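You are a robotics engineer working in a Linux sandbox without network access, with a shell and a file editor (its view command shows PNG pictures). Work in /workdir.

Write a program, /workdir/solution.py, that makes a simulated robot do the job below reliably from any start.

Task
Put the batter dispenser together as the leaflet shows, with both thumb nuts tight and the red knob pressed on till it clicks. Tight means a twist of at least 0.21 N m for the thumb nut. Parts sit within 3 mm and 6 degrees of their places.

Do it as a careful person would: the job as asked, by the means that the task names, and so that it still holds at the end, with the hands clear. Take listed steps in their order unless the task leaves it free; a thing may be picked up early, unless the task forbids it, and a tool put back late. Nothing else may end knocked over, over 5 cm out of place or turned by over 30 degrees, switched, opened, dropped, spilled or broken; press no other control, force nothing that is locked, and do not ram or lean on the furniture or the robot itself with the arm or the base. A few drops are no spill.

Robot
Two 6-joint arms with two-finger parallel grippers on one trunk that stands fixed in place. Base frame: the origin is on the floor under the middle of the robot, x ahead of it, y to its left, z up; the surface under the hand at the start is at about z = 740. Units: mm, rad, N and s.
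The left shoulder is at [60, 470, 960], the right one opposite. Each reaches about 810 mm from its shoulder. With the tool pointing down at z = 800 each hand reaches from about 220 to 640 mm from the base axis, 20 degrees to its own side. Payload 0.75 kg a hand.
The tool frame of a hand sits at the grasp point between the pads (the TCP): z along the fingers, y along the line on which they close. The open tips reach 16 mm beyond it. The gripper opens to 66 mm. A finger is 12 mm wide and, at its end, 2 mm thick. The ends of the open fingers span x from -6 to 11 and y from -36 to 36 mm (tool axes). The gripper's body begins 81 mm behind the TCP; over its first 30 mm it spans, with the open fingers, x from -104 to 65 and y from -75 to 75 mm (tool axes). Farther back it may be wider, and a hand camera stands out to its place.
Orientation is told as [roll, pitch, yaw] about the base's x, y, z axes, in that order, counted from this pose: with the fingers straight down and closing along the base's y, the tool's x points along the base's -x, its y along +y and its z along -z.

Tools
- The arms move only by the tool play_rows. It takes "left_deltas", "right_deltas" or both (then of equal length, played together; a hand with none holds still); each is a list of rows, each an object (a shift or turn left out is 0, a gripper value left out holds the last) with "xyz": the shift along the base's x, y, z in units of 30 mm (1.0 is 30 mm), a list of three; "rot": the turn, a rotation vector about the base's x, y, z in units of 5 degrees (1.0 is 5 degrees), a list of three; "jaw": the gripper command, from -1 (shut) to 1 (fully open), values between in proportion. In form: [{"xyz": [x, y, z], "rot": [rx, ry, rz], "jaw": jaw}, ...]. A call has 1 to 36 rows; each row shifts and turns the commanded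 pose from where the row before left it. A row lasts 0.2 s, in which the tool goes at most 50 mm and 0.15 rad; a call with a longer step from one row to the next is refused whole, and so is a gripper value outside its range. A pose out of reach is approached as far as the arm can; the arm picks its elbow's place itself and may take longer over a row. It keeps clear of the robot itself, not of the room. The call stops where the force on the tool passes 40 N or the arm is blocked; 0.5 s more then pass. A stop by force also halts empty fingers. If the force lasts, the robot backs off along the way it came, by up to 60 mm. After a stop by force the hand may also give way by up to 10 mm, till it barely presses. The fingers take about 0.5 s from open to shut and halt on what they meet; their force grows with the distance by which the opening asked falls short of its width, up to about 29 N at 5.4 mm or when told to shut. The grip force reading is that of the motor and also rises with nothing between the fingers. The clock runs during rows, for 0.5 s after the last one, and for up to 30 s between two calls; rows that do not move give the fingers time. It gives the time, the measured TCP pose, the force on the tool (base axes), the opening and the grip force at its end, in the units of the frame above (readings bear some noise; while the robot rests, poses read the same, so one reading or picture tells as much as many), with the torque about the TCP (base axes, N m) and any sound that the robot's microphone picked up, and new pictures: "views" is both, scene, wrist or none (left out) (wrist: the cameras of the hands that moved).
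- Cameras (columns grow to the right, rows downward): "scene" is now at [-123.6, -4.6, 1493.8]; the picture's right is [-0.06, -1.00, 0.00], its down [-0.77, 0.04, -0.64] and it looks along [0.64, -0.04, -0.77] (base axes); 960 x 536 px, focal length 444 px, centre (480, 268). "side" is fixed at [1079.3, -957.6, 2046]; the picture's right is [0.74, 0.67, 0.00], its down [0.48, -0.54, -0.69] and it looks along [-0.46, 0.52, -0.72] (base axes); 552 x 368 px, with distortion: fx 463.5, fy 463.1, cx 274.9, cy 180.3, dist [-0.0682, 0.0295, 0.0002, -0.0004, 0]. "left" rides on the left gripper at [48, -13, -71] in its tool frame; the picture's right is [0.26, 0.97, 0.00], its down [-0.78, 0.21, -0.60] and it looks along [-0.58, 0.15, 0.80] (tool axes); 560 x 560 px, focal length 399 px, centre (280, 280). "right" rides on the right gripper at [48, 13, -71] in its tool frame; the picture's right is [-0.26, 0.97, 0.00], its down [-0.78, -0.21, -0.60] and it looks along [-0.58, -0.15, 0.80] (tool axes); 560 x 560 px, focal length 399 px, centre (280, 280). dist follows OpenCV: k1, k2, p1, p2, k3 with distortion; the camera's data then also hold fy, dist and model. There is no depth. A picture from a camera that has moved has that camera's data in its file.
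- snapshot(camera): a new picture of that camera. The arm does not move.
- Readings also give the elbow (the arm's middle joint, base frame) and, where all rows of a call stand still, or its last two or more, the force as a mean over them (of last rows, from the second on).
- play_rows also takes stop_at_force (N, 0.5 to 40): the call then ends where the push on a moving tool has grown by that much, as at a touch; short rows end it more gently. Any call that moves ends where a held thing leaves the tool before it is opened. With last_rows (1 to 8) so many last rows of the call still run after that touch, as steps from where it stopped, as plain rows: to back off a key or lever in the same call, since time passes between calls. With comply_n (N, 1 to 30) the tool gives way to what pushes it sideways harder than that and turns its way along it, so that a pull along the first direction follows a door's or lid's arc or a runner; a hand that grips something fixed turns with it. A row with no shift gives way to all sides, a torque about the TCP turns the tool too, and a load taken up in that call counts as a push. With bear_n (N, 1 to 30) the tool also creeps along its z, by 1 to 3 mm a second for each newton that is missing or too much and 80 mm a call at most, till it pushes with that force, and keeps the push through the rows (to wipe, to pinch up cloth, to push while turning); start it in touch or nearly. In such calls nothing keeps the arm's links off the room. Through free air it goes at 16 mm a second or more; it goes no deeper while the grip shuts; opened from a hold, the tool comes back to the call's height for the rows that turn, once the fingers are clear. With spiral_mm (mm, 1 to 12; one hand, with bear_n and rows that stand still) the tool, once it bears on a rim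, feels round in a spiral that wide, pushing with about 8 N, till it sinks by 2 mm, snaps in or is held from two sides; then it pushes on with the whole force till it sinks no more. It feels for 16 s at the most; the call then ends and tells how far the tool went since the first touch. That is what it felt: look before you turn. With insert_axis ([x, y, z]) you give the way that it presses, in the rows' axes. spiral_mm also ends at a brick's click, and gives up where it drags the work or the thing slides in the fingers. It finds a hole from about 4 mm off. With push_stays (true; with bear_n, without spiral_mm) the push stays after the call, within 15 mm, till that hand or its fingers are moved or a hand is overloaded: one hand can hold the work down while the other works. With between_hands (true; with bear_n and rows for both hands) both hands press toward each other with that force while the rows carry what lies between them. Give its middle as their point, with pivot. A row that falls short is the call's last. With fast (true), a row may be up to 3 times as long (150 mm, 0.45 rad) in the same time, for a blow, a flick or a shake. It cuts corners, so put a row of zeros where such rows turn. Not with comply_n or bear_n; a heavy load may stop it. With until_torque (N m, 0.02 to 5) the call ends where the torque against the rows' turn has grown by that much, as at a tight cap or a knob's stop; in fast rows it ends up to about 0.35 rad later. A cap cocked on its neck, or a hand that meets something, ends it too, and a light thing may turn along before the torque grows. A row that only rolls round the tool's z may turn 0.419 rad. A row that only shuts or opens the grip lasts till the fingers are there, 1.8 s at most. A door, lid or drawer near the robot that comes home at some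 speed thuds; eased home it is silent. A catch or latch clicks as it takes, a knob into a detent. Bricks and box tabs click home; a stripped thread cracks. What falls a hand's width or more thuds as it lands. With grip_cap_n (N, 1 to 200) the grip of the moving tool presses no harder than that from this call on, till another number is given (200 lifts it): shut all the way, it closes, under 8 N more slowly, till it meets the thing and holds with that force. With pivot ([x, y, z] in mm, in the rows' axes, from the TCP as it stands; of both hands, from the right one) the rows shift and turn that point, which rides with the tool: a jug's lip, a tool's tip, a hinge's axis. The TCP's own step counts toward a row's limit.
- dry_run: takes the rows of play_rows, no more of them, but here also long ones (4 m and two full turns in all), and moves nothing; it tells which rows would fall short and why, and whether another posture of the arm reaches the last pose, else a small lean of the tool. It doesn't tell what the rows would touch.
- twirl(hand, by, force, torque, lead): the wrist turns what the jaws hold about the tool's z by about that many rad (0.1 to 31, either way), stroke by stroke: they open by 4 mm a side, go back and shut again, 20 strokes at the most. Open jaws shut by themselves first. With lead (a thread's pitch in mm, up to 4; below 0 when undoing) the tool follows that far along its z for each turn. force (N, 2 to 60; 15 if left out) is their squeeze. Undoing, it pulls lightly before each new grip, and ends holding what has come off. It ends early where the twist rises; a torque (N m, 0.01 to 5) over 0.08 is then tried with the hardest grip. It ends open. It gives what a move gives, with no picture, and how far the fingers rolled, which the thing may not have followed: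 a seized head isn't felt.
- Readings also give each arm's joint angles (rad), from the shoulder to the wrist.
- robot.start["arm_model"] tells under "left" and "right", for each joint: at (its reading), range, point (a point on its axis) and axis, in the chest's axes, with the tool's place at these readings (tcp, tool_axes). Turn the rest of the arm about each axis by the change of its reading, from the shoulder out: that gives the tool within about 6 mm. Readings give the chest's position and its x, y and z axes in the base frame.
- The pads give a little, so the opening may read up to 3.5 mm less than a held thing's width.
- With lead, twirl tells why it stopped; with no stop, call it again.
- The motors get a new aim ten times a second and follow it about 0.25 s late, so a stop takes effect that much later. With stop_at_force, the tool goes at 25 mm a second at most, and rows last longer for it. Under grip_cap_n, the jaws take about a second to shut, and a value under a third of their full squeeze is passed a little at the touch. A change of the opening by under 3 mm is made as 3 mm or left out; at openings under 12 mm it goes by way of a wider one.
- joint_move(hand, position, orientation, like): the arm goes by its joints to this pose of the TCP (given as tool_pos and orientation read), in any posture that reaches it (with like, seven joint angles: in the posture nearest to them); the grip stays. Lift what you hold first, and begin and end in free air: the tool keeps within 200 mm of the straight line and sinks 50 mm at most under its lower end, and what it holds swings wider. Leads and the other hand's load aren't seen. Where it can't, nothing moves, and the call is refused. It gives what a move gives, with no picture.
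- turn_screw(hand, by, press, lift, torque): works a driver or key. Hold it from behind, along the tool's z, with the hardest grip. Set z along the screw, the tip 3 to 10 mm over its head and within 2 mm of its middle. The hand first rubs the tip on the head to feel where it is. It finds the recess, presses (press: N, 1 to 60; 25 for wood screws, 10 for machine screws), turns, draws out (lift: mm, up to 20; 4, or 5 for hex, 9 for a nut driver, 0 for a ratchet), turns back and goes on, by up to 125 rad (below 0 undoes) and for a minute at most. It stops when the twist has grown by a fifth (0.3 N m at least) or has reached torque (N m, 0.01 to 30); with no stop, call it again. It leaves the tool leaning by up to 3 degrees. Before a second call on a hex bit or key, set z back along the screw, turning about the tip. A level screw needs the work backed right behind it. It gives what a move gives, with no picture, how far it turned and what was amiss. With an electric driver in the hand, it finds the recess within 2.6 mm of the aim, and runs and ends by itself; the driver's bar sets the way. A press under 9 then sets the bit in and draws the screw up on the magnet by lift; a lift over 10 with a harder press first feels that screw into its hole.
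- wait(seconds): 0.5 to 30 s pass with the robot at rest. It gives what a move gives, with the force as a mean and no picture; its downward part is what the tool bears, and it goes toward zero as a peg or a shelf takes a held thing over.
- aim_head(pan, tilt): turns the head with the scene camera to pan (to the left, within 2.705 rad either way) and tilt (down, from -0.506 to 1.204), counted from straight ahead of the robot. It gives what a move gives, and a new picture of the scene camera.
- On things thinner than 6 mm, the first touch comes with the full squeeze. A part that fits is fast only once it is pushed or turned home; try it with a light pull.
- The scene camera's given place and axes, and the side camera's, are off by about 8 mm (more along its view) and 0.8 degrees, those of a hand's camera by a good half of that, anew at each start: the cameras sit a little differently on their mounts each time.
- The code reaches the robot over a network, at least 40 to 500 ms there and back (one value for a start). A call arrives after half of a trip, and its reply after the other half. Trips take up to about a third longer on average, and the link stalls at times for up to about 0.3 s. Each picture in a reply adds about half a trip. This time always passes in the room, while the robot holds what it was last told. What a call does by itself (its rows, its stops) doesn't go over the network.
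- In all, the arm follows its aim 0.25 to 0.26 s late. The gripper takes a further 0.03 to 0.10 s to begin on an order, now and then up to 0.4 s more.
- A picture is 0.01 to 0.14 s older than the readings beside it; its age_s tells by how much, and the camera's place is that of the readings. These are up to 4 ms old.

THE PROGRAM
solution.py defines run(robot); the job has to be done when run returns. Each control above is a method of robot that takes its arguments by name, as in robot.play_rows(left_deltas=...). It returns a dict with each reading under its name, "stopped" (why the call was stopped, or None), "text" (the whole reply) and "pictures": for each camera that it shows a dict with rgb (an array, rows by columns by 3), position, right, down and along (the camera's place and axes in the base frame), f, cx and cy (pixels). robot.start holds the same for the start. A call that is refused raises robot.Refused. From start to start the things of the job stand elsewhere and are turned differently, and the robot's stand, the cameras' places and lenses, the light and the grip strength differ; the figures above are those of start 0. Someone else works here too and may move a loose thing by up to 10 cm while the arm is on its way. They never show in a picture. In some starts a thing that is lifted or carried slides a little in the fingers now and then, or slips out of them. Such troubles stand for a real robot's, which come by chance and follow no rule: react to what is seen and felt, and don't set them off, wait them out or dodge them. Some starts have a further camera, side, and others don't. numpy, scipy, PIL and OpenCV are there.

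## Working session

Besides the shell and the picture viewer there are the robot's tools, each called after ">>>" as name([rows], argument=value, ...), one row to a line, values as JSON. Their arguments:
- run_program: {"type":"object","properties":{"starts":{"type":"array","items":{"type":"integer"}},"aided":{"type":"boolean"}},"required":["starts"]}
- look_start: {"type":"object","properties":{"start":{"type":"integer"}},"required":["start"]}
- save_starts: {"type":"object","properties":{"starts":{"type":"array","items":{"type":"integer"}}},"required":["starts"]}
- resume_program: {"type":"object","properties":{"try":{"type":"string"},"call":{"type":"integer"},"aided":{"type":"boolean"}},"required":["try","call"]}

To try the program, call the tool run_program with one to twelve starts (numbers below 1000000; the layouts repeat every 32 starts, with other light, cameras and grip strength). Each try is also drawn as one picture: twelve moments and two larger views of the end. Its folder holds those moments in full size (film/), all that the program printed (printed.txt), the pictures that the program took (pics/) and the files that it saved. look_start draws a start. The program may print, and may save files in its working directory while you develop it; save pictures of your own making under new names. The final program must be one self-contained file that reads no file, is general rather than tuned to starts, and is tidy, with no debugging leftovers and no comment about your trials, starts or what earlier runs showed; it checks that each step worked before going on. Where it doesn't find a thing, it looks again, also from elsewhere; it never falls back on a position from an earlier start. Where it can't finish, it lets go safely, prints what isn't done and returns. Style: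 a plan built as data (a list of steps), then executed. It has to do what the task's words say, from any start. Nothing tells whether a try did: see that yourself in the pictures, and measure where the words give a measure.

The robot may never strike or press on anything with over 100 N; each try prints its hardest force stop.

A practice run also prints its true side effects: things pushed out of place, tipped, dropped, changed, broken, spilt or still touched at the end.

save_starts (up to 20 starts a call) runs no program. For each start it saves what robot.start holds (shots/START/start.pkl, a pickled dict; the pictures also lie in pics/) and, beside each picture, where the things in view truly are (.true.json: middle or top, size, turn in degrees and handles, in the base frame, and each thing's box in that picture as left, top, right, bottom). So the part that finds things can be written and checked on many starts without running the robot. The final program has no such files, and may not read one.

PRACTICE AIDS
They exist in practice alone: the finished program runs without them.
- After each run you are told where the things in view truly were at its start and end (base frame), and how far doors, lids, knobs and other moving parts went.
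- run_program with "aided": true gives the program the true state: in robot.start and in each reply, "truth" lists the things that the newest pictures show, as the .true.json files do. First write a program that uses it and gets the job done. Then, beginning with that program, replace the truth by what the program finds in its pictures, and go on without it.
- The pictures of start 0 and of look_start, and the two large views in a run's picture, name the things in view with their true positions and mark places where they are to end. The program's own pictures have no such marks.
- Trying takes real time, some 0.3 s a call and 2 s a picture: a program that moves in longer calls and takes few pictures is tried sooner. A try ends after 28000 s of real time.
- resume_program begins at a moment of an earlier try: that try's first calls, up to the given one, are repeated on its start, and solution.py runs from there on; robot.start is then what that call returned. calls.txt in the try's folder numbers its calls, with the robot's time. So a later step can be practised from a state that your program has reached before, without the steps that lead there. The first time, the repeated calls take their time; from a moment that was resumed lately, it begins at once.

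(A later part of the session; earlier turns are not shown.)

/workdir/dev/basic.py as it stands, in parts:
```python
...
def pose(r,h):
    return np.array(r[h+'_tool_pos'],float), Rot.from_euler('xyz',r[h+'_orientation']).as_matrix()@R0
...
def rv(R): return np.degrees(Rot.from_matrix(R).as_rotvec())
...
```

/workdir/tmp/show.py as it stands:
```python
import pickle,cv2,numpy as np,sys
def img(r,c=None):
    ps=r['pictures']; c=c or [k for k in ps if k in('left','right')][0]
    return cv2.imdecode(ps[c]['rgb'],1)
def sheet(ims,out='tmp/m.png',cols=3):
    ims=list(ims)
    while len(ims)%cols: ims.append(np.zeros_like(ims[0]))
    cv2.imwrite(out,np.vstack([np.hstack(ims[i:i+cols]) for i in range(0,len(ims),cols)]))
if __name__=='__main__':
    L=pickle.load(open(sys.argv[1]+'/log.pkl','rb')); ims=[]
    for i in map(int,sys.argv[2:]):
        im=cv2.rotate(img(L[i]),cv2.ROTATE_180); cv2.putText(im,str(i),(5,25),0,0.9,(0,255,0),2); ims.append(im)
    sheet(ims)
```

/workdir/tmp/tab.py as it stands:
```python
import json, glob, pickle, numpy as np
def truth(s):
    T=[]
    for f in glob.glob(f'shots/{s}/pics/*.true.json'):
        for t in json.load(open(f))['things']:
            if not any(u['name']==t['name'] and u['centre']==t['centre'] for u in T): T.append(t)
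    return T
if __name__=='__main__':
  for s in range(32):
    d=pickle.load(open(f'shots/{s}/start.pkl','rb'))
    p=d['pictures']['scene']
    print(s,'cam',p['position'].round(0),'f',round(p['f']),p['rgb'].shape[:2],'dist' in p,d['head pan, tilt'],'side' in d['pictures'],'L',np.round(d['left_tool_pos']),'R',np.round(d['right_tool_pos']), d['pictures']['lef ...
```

>>> run_program(starts=[1], aided=true)

```text
start 1: the program ran to its end; ended at 87 s after 44 calls; force stops 0; side effects: none; picture: runs/005_start1/film.png
truly, at the start (base frame, mm): dispenser base middle [423.0, -20.0, 759.0], turned -88.0 degrees; drip catcher middle [309.0, 282.0, 758.0], turned 113.0 degrees; square post middle [530.0, -195.0, 829.0], turned -90.0 degrees; square post middle [530.0, -270.0, 829.0], turned -90.0 degrees; batter funnel middle [505.0, 185.0, 800.0], turned -90.0 degrees; valve rod middle [435.0, -270.0, 815.0], turned -90.0 degrees; coil spring middle [456.0, -226.0, 763.0], turned -14.0 degrees; portion ring middle [540.0, -151.0, 757.0], turned -80.0 degrees; bridge bar middle [311.0, -28.0, 754.0], turned -92.0 degrees; thumb nut middle [255.0, -57.0, 748.0], turned -75.0 degrees; thumb nut middle [335.0, 147.0, 756.0], turned 78.0 degrees; lift knob middle [254.0, -176.0, 751.0], turned 4.0 degrees
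truly, at the end (base frame, mm): dispenser base middle [423.0, -20.0, 759.0], turned -88.0 degrees; drip catcher middle [309.0, 281.0, 758.0], turned 114.0 degrees; square post middle [530.0, -195.0, 829.0], turned -90.0 degrees; square post middle [530.0, -270.0, 829.0], turned -90.0 degrees; batter funnel middle [505.0, 185.0, 800.0], turned -90.0 degrees; valve rod middle [435.0, -270.0, 815.0], turned -90.0 degrees; coil spring middle [456.0, -226.0, 763.0], turned -14.0 degrees; portion ring middle [540.0, -151.0, 757.0], turned -80.0 degrees; bridge bar middle [311.0, -28.0, 754.0], turned -92.0 degrees; thumb nut middle [255.0, -57.0, 748.0], turned -75.0 degrees; thumb nut middle [335.0, 147.0, 756.0], turned 78.0 degrees; lift knob middle [254.0, -176.0, 751.0], turned 4.0 degrees; batter dispenser leaflet middle [691.0, -25.0, 873.0], turned -90.0 degrees; number ball middle [315.0, 365.0, 762.0], turned -90.0 degrees; number ball middle [370.0, 392.0, 762.0], turned -90.0 degrees; upper globe half middle [510.0, 405.0, 785.0], turned -90.0 degrees
2 board [ 384.41 -207.46 1019.61] None
3 board [ 384.61 -253.27 1019.61] None
4 board [ 407.68 -292.85 1019.61] None
5 posttop [ 518.81 -271.22  961.03] None
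6 posttop [ 494.82 -277.49  935.5 ] None
7 posts [ 427.43 -249.72  948.88] None
8 rod [ 369.   -280.51  932.21] None
10 rod [ 349.63 -273.46  874.13] None
12 knob [ 247.11 -178.09  811.9 ] None
13 knob [ 217.72 -191.19  792.24] None
14 nut [249.24 -61.32 806.9 ] None
15 nut [226.1  -83.68 787.24] None
16 bar [271.98 -55.7  902.25] None
17 bar [272.56 -18.   883.98] None
18 bar [ 303.82 -102.61  810.9 ] None
19 bar [303.82 -27.61 810.9 ] None
20 bar [256.78 -80.32 842.32] None
22 base [374.68 -48.27 925.52] None
23 base [368.84  -5.82 925.52] None
24 base [399.63 -70.87 925.52] None
25 base [400.86 -42.53 870.71] None
26 base [346.5  -92.37 873.79] None
27 socket [ 420.08 -100.25  834.9 ] None
28 socket [444.98 -89.84 843.94] None
29 socket [ 401.63 -106.61  829.07] None
32 funnel [ 443.16  201.92 1014.79] None
33 funnel [ 487.56  180.59 1030.68] None
34 funnel [522.32 177.67 953.47] None
35 ear [493.81 261.22 916.03] None
37 funnel [378.83 179.42 878.82] None
38 funnel [375.42 227.16 846.03] None
40 cup [290.34 287.27 842.3 ] None
skip cup [249.91 305.9  812.67]
skip nut [328.58 150.25 812.9 ]
42 base [374.68   8.27 925.52] None
43 base [340.86  -5.19 913.59] None
44 base [399.63  30.87 925.52] None
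```

```bash
cd /workdir; python3 tmp/show.py runs/005_start1 3 5 6 7 8 10 12 13 14
```

```text
(no output)
```

View /workdir/tmp/m.png

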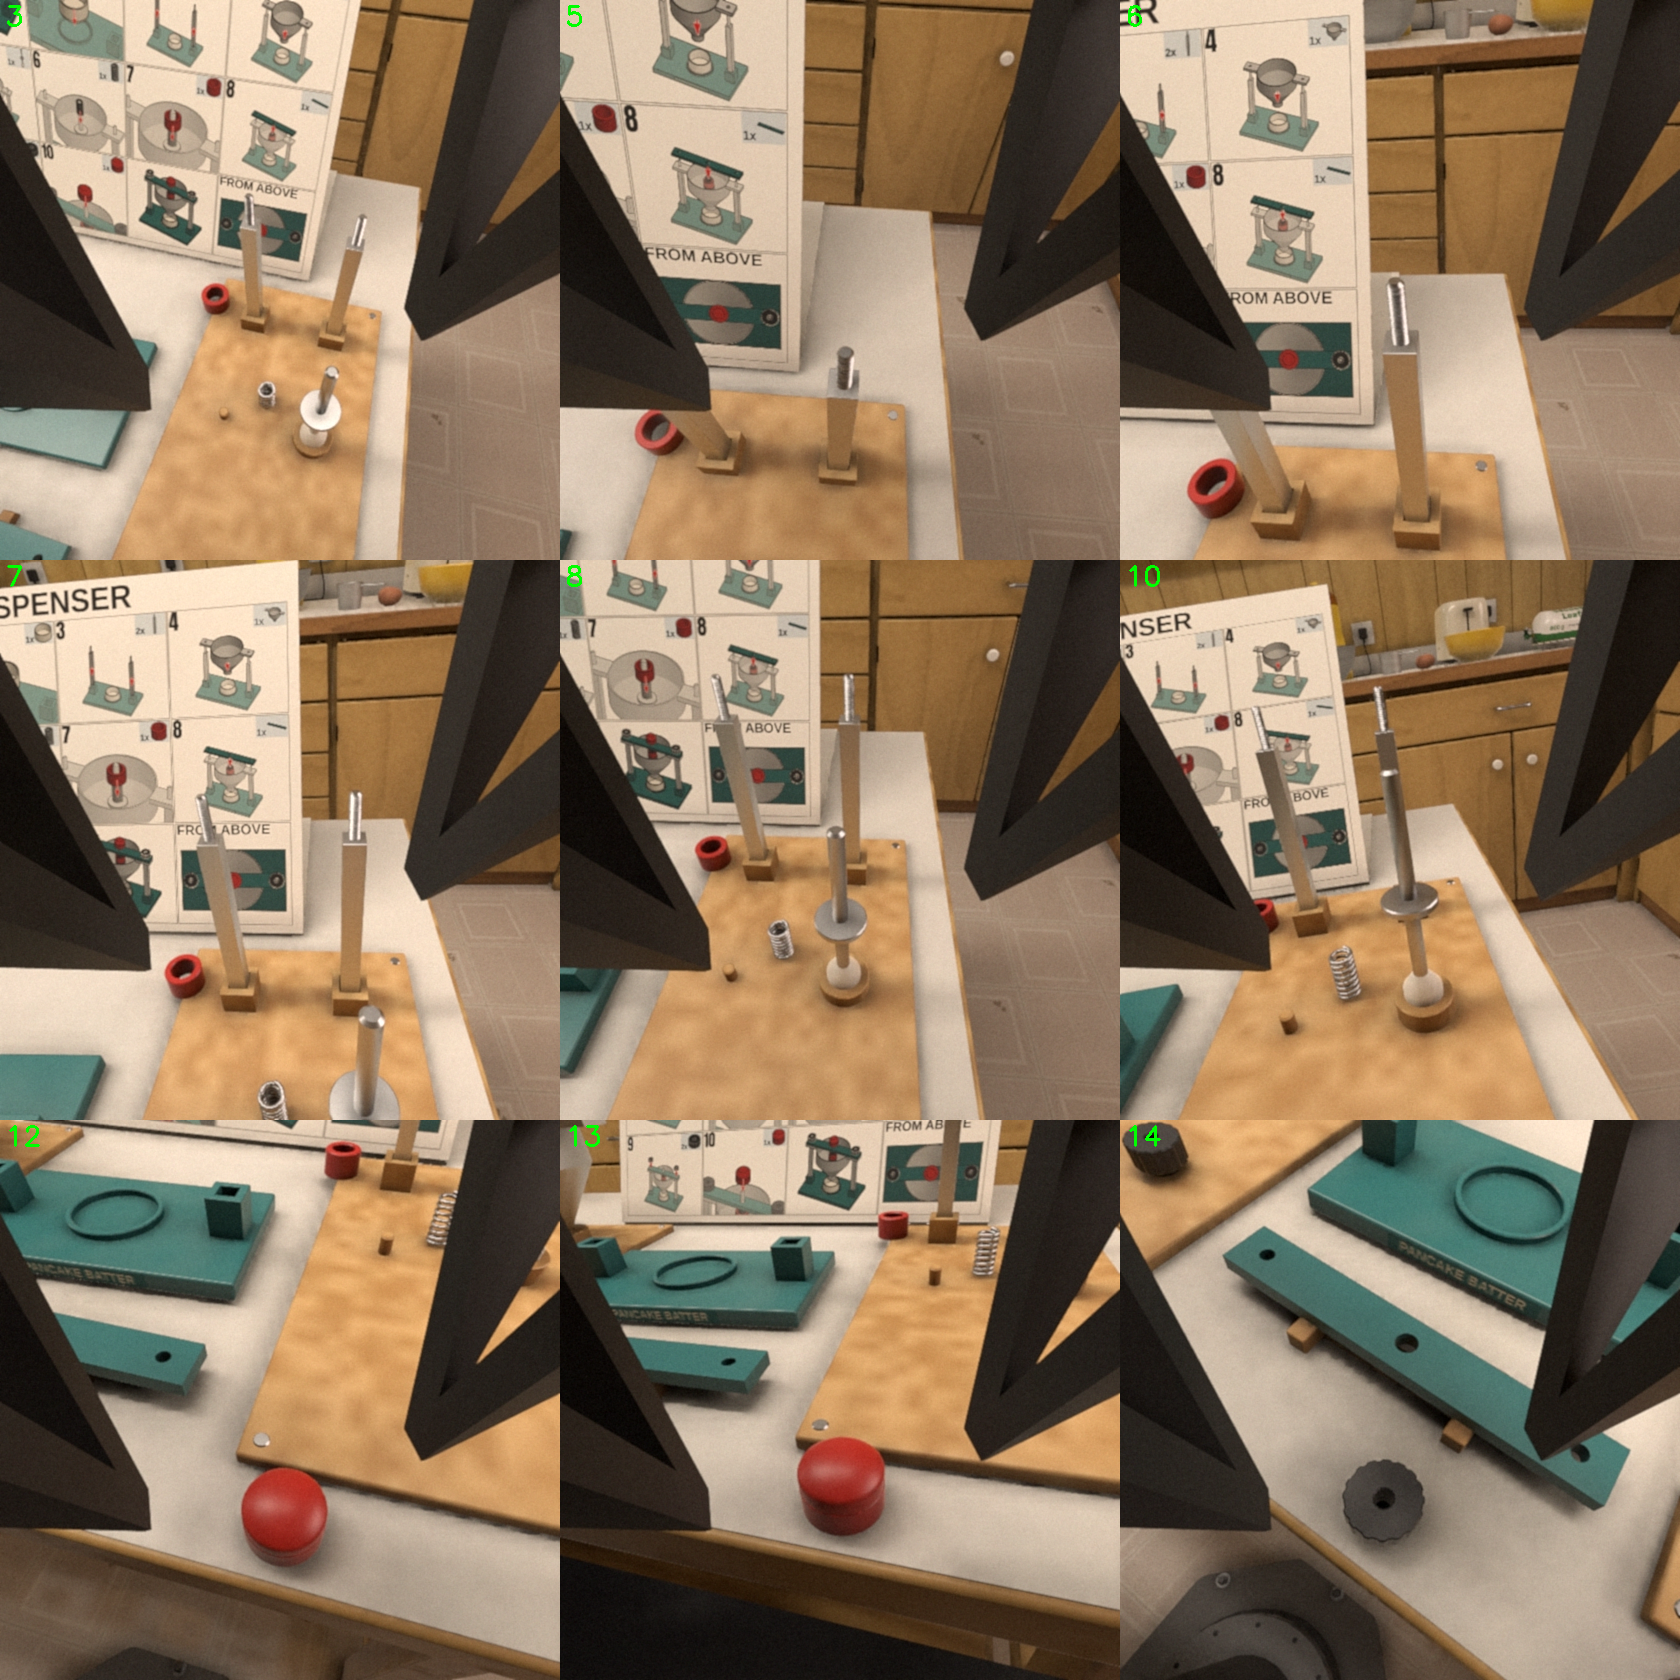

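```bash
cd /workdir; python3 tmp/show.py runs/005_start1 17 22 27 32 34 35 37 38 40
```

```text
(no output)
```

View /workdir/tmp/m.png

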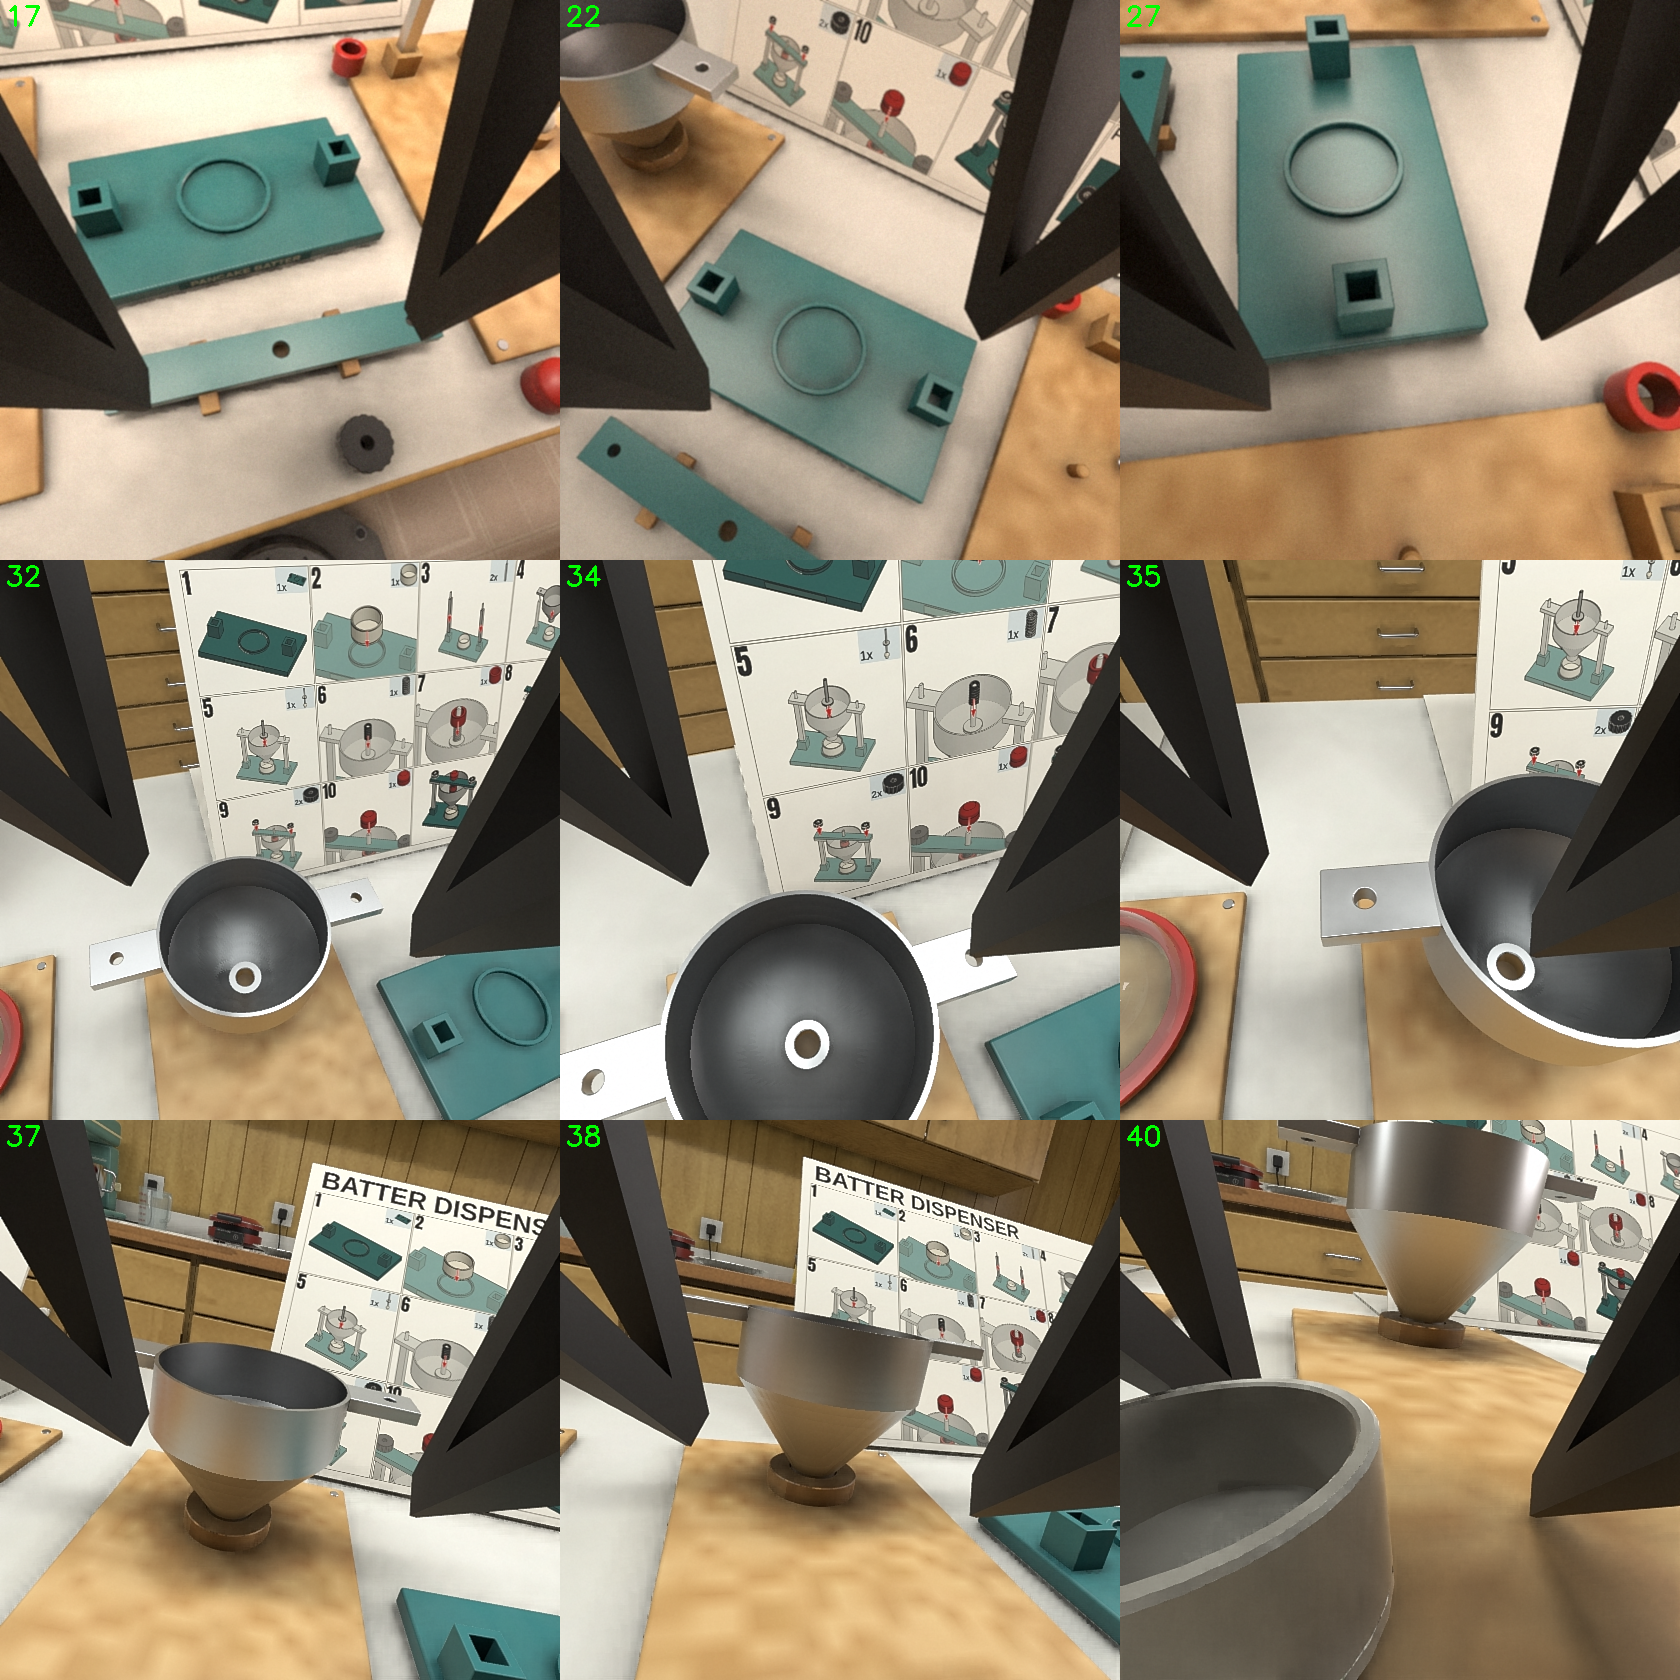

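```bash
cd /workdir; cat > tmp/a2.py <<'E'
exec(open('dev/basic.py').read())
import sys
L=pickle.load(open(sys.argv[1],'rb'))
base=set(L[0])|{'left joints allow a turn about the tool\'s z of','right joints allow a turn about the tool\'s z of'}
for i,r in enumerate(L):
    ex={k:r[k] for k in r if k not in base}
    if ex: print(i,ex)
for i in range(36,42):
    r=L[i]; p,R=pose(r,'left'); print(i,p,r['cmd']['left'][0],rv(R@r['cmd']['left'][1].T),r['left_joint angles'])
print(L[40]['truth'][:2])
E
python3 tmp/a2.py runs/005_start1/log.pkl | cut -c1-600
```

```text
2 {'left_mean force': [5.33, -4.07, 2.03], 'right_mean force': [-7.55, -5.82, -2.78]}
3 {'left_mean force': [4.78, -3.71, 1.6], 'right_mean force': [9.59, 6.44, 2.31]}
4 {'left_mean force': [4.27, -3.65, 1.36], 'right_mean force': [2.45, 1.77, -1.43]}
5 {'left_mean force': [3.89, -3.0, 1.05], 'right_mean force': [-11.59, -5.13, -3.34]}
6 {'left_mean force': [3.42, -2.95, 0.72], 'right_mean force': [10.21, 4.12, -1.05]}
7 {'left_mean force': [3.44, -2.95, 0.61], 'right_mean force': [8.39, 5.21, -1.02]}
8 {'left_mean force': [3.04, -2.86, 0.71], 'right_mean force': [7.44, 5.45, -1.84]}
10 {'left_mean force': [2.62, -2.32, 0.31], 'right_mean force': [1.15, 1.13, 3.25]}
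12 {'left_mean force': [2.34, -1.89, 0.12], 'right_mean force': [1.46, 1.57, 3.21]}
13 {'right hand out of reach, approached as far as the arm can': "row 3 (row 3: the arm would meet the robot's body; short by 5.0 mm and 0.07 rad)"}
14 {'left_mean force': [2.08, -1.98, 0.14], 'right_mean force': [-4.25, -8.13, 1.24]}
15 {'right hand out of reach, approached as far as the arm can': "row 4 (row 4: the arm would meet the robot's body; short by 3.0 mm and 0.035 rad)"}
16 {'left_mean force': [1.86, -1.37, 0.14], 'right_mean force': [-5.81, -10.41, -0.88]}
17 {'left_mean force': [1.59, -1.64, -0.08], 'right_mean force': [-4.54, -8.58, 0.24]}
18 {'left_mean force': [1.12, -1.07, -0.17], 'right_mean force': [8.12, 9.93, -4.1]}
19 {'left_mean force': [1.57, -1.2, 0.03], 'right_mean force': [-7.74, -10.89, 1.06]}
20 {'left_mean force': [1.09, -1.31, 0.15], 'right_mean force': [4.83, 8.91, -2.97]}
22 {'left_mean force': [1.01, -0.92, 0.13], 'right_mean force': [-8.24, -10.47, -1.62]}
23 {'right hand out of reach, approached as far as the arm can': 'row 2 (row 2: the arm is stretched; short by 8.0 mm and 0.105 rad)'}
24 {'left_mean force': [1.24, -0.88, -0.22], 'right_mean force': [11.96, 14.4, 0.8]}
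25 {'left_mean force': [1.03, -0.62, -0.2], 'right_mean force': [-10.31, -12.59, -0.95]}
26 {'left_mean force': [0.9, -1.16, -0.29], 'right_mean force': [6.43, 7.36, -2.23]}
27 {'left_mean force': [0.94, -0.76, 0.07], 'right_mean force': [-8.45, -8.86, 0.38]}
28 {'left_mean force': [0.87, -0.58, -0.07], 'right_mean force': [-12.88, -11.93, -0.37]}
29 {'left_mean force': [0.73, -0.2, -0.12], 'right_mean force': [7.82, 8.25, -3.73]}
32 {'left_mean force': [-8.17, 5.19, -3.39], 'right_mean force': [7.91, 3.99, 0.24]}
33 {'left_mean force': [-12.19, 7.8, -5.38], 'right_mean force': [7.06, 3.89, 0.36]}
34 {'left_mean force': [-14.49, 8.65, -2.95], 'right_mean force': [6.54, 3.59, 0.42]}
35 {'left_mean force': [6.8, -3.76, -2.91], 'right_mean force': [6.04, 3.0, 0.17]}
37 {'left_mean force': [0.55, -0.99, 2.92], 'right_mean force': [5.17, 2.7, -0.64]}
38 {'left_mean force': [4.27, -5.06, -4.58], 'right_mean force': [4.96, 2.34, -0.42]}
39 {'left hand out of reach, approached as far as the arm can': "row 2 (row 2: the arm can't take that pose from this posture; short by 15.0 mm and 0.087 rad)"}
40 {'left_mean force': [1.52, -0.12, 4.54], 'right_mean force': [4.45, 2.45, -0.57]}
42 {'left_mean force': [-5.64, 8.56, 1.85], 'right_mean force': [3.84, 2.12, -0.51]}
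43 {'left_mean force': [-3.36, 9.45, 3.14], 'right_mean force': [3.28, 1.69, -0.7]}
44 {'left_mean force': [-7.98, 7.46, 1.87], 'right_mean force': [3.08, 1.53, -0.55]}
36 [328.5 220.2 982.3] [330. 220. 980.] [-0.28  0.58 -0.39] [0.86, -0.108, 0.0, 1.998, -0.246, 0.993, 0.787]
37 [378.  181.4 885.8] [378.83 179.42 878.82] [-0.9  -0.1  -0.61] [0.934, 0.185, 0.0, 2.093, -0.855, 0.588, 1.503]
38 [373.1 229.3 847. ] [375.42 227.16 846.03] [-0.26  0.78 -1.18] [0.757, 0.154, 0.0, 2.447, -2.367, 0.293, 2.615]
39 [357.3 241.2 861.1] [300. 280. 940.] [-17.32 -31.94   2.97] [0.74, 0.045, 0.0, 2.424, -1.227, 0.169, 1.443]
40 [352.7 245.7 773.2] [290.34 287.27 842.3 ] [-18.29 -32.98   3.47] [0.742, 0.367, 0.0, 2.482, -2.691, 0.382, 2.948]
41 [390.5  60.5 844.9] [330. 100. 920.] [-23.08 -28.95   3.51] [0.963, 0.457, 0.0, 1.836, -0.709, 0.297, 0.953]
[{'name': 'dispenser base', 'centre': [423.0, -20.0, 759.0], 'size': [190.0, 110.0, 38.0], 'yaw': -88.0, 'tilt': 0, 'foot_top_z': [740.0, 778.0]}, {'name': 'drip catcher', 'centre': [309.0, 282.0, 758.0], 'size': [52.0, 52.0, 26.0], 'yaw': 114.0, 'tilt': 12, 'foot_top_z': [738.0, 778.0]}]
```

```bash
cd /workdir; cat > tmp/fing.py <<'E'
import pickle,cv2,numpy as np
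out=[]
for h in('left','right'):
    ims=[pickle.load(open(f'shots/{s}/start.pkl','rb'))['pictures'][h]['rgb'] for s in range(32)]
    m=np.mean([im.astype(float) for im in ims],0)
    m=(np.clip(m/255,0,1)**0.5*255).astype(np.uint8)
    a=(np.clip(ims[7]/255,0,1)**0.45*255).astype(np.uint8)
    out.append(np.hstack([m,a,(np.clip(ims[12]/255,0,1)**0.45*255).astype(np.uint8)])[:,:,::-1])
cv2.imwrite('tmp/m.png',np.vstack(out))
E
python3 tmp/fing.py
```

```text
(no output)
```

View /workdir/tmp/m.png

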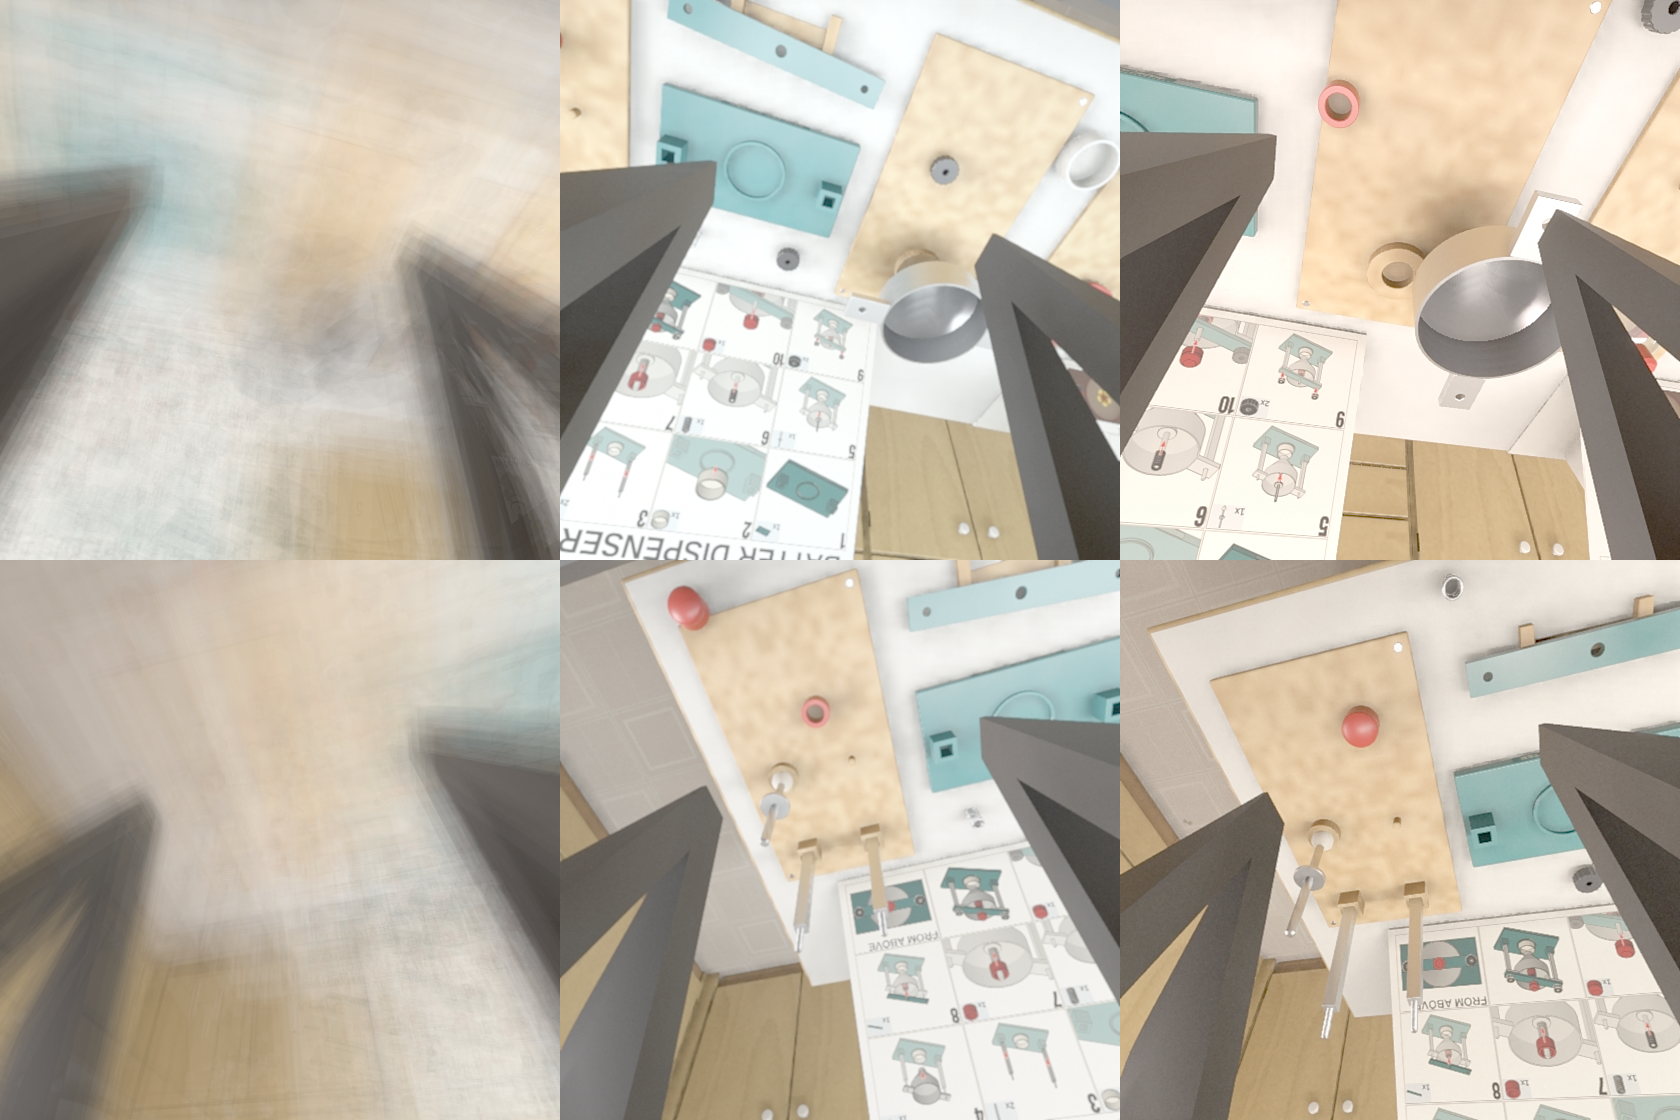

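```bash
cd /workdir; cat > tmp/tab2.py <<'E'
import sys; sys.path.insert(0,'tmp')
from tab import truth
for s in range(10,32):
    o=[]
    for n in ['batter funnel','square post','valve rod','batter dispenser leaflet']:
        ts=[t for t in truth(s) if t['name']==n]
        o.append("|".join("%d,%d,%d"%tuple(t['centre'])+(" y%d t%d"%(t['yaw'],t['tilt']) if (t['yaw'],t['tilt'])!=(-90,0) else '') for t in ts))
    print(s,'  ;  '.join(o))
print({t['name'] for s in range(32) for t in truth(s)})
E
python3 tmp/tab2.py
```

```text
10 506,141,800 y171 t0  ;  580,-245,829|580,-320,829  ;  485,-320,815  ;  
11 505,235,800  ;  530,-145,829|530,-220,829  ;  435,-220,815  ;  693,47,873
12 514,240,800 y1 t0  ;  580,-195,829|580,-270,829  ;  485,-270,815  ;  
13 555,185,800  ;  580,-195,829|580,-270,829  ;  485,-270,815  ;  
14 555,331,800 y-99 t0  ;  580,-95,829|580,-170,829  ;  485,-170,815  ;  
15 505,235,800  ;  530,-145,829|530,-220,829  ;  435,-220,815  ;  691,25,873
16 555,185,800  ;  580,-195,829|580,-270,829  ;  485,-270,815  ;  741,-25,873
17 555,185,800  ;  580,-195,829|580,-270,829  ;  485,-270,815  ;  
18 505,235,800  ;  530,-145,829|530,-220,829  ;  435,-220,815  ;  
19 505,135,800  ;  530,-245,829|530,-320,829  ;  435,-320,815  ;  691,-75,873
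20 555,135,800  ;  580,-245,829|580,-320,829  ;  485,-320,815  ;  742,-101,873 y-91 t0
21 505,335,800  ;  530,-45,829|530,-120,829  ;  435,-120,815  ;  691,125,873
22 505,235,800  ;  530,-145,829|530,-220,829  ;  435,-220,815  ;  
23 505,85,800  ;  530,-295,829|530,-370,829  ;  435,-370,815  ;  
24 612,161,800 y180 t0  ;  630,-295,829|630,-370,829  ;  535,-370,815  ;  
25 505,235,800  ;  530,-145,829|530,-220,829  ;  435,-220,815  ;  691,25,873
26 455,185,800  ;  480,-195,829|480,-270,829  ;  385,-270,815  ;  639,-45,873
27 505,185,800  ;  530,-195,829|530,-270,829  ;  435,-270,815  ;  691,-25,873
28 505,85,800  ;  530,-295,829|530,-370,829  ;  435,-370,815  ;  
29 480,168,800 y90 t0  ;  530,-245,829|530,-320,829  ;  435,-320,815  ;  
30 505,135,800  ;  530,-245,829|530,-320,829  ;  435,-320,815  ;  691,-122,873
31 467,216,800 y-161 t0  ;  530,-195,829|530,-270,829  ;  435,-270,815  ;  
{'bridge bar', 'lift knob', 'portion ring', 'dispenser base', 'drip catcher', 'thumb nut', 'batter dispenser leaflet', 'upper globe half', 'batter funnel', 'number ball', 'valve rod', 'square post', 'coil spring'}
```

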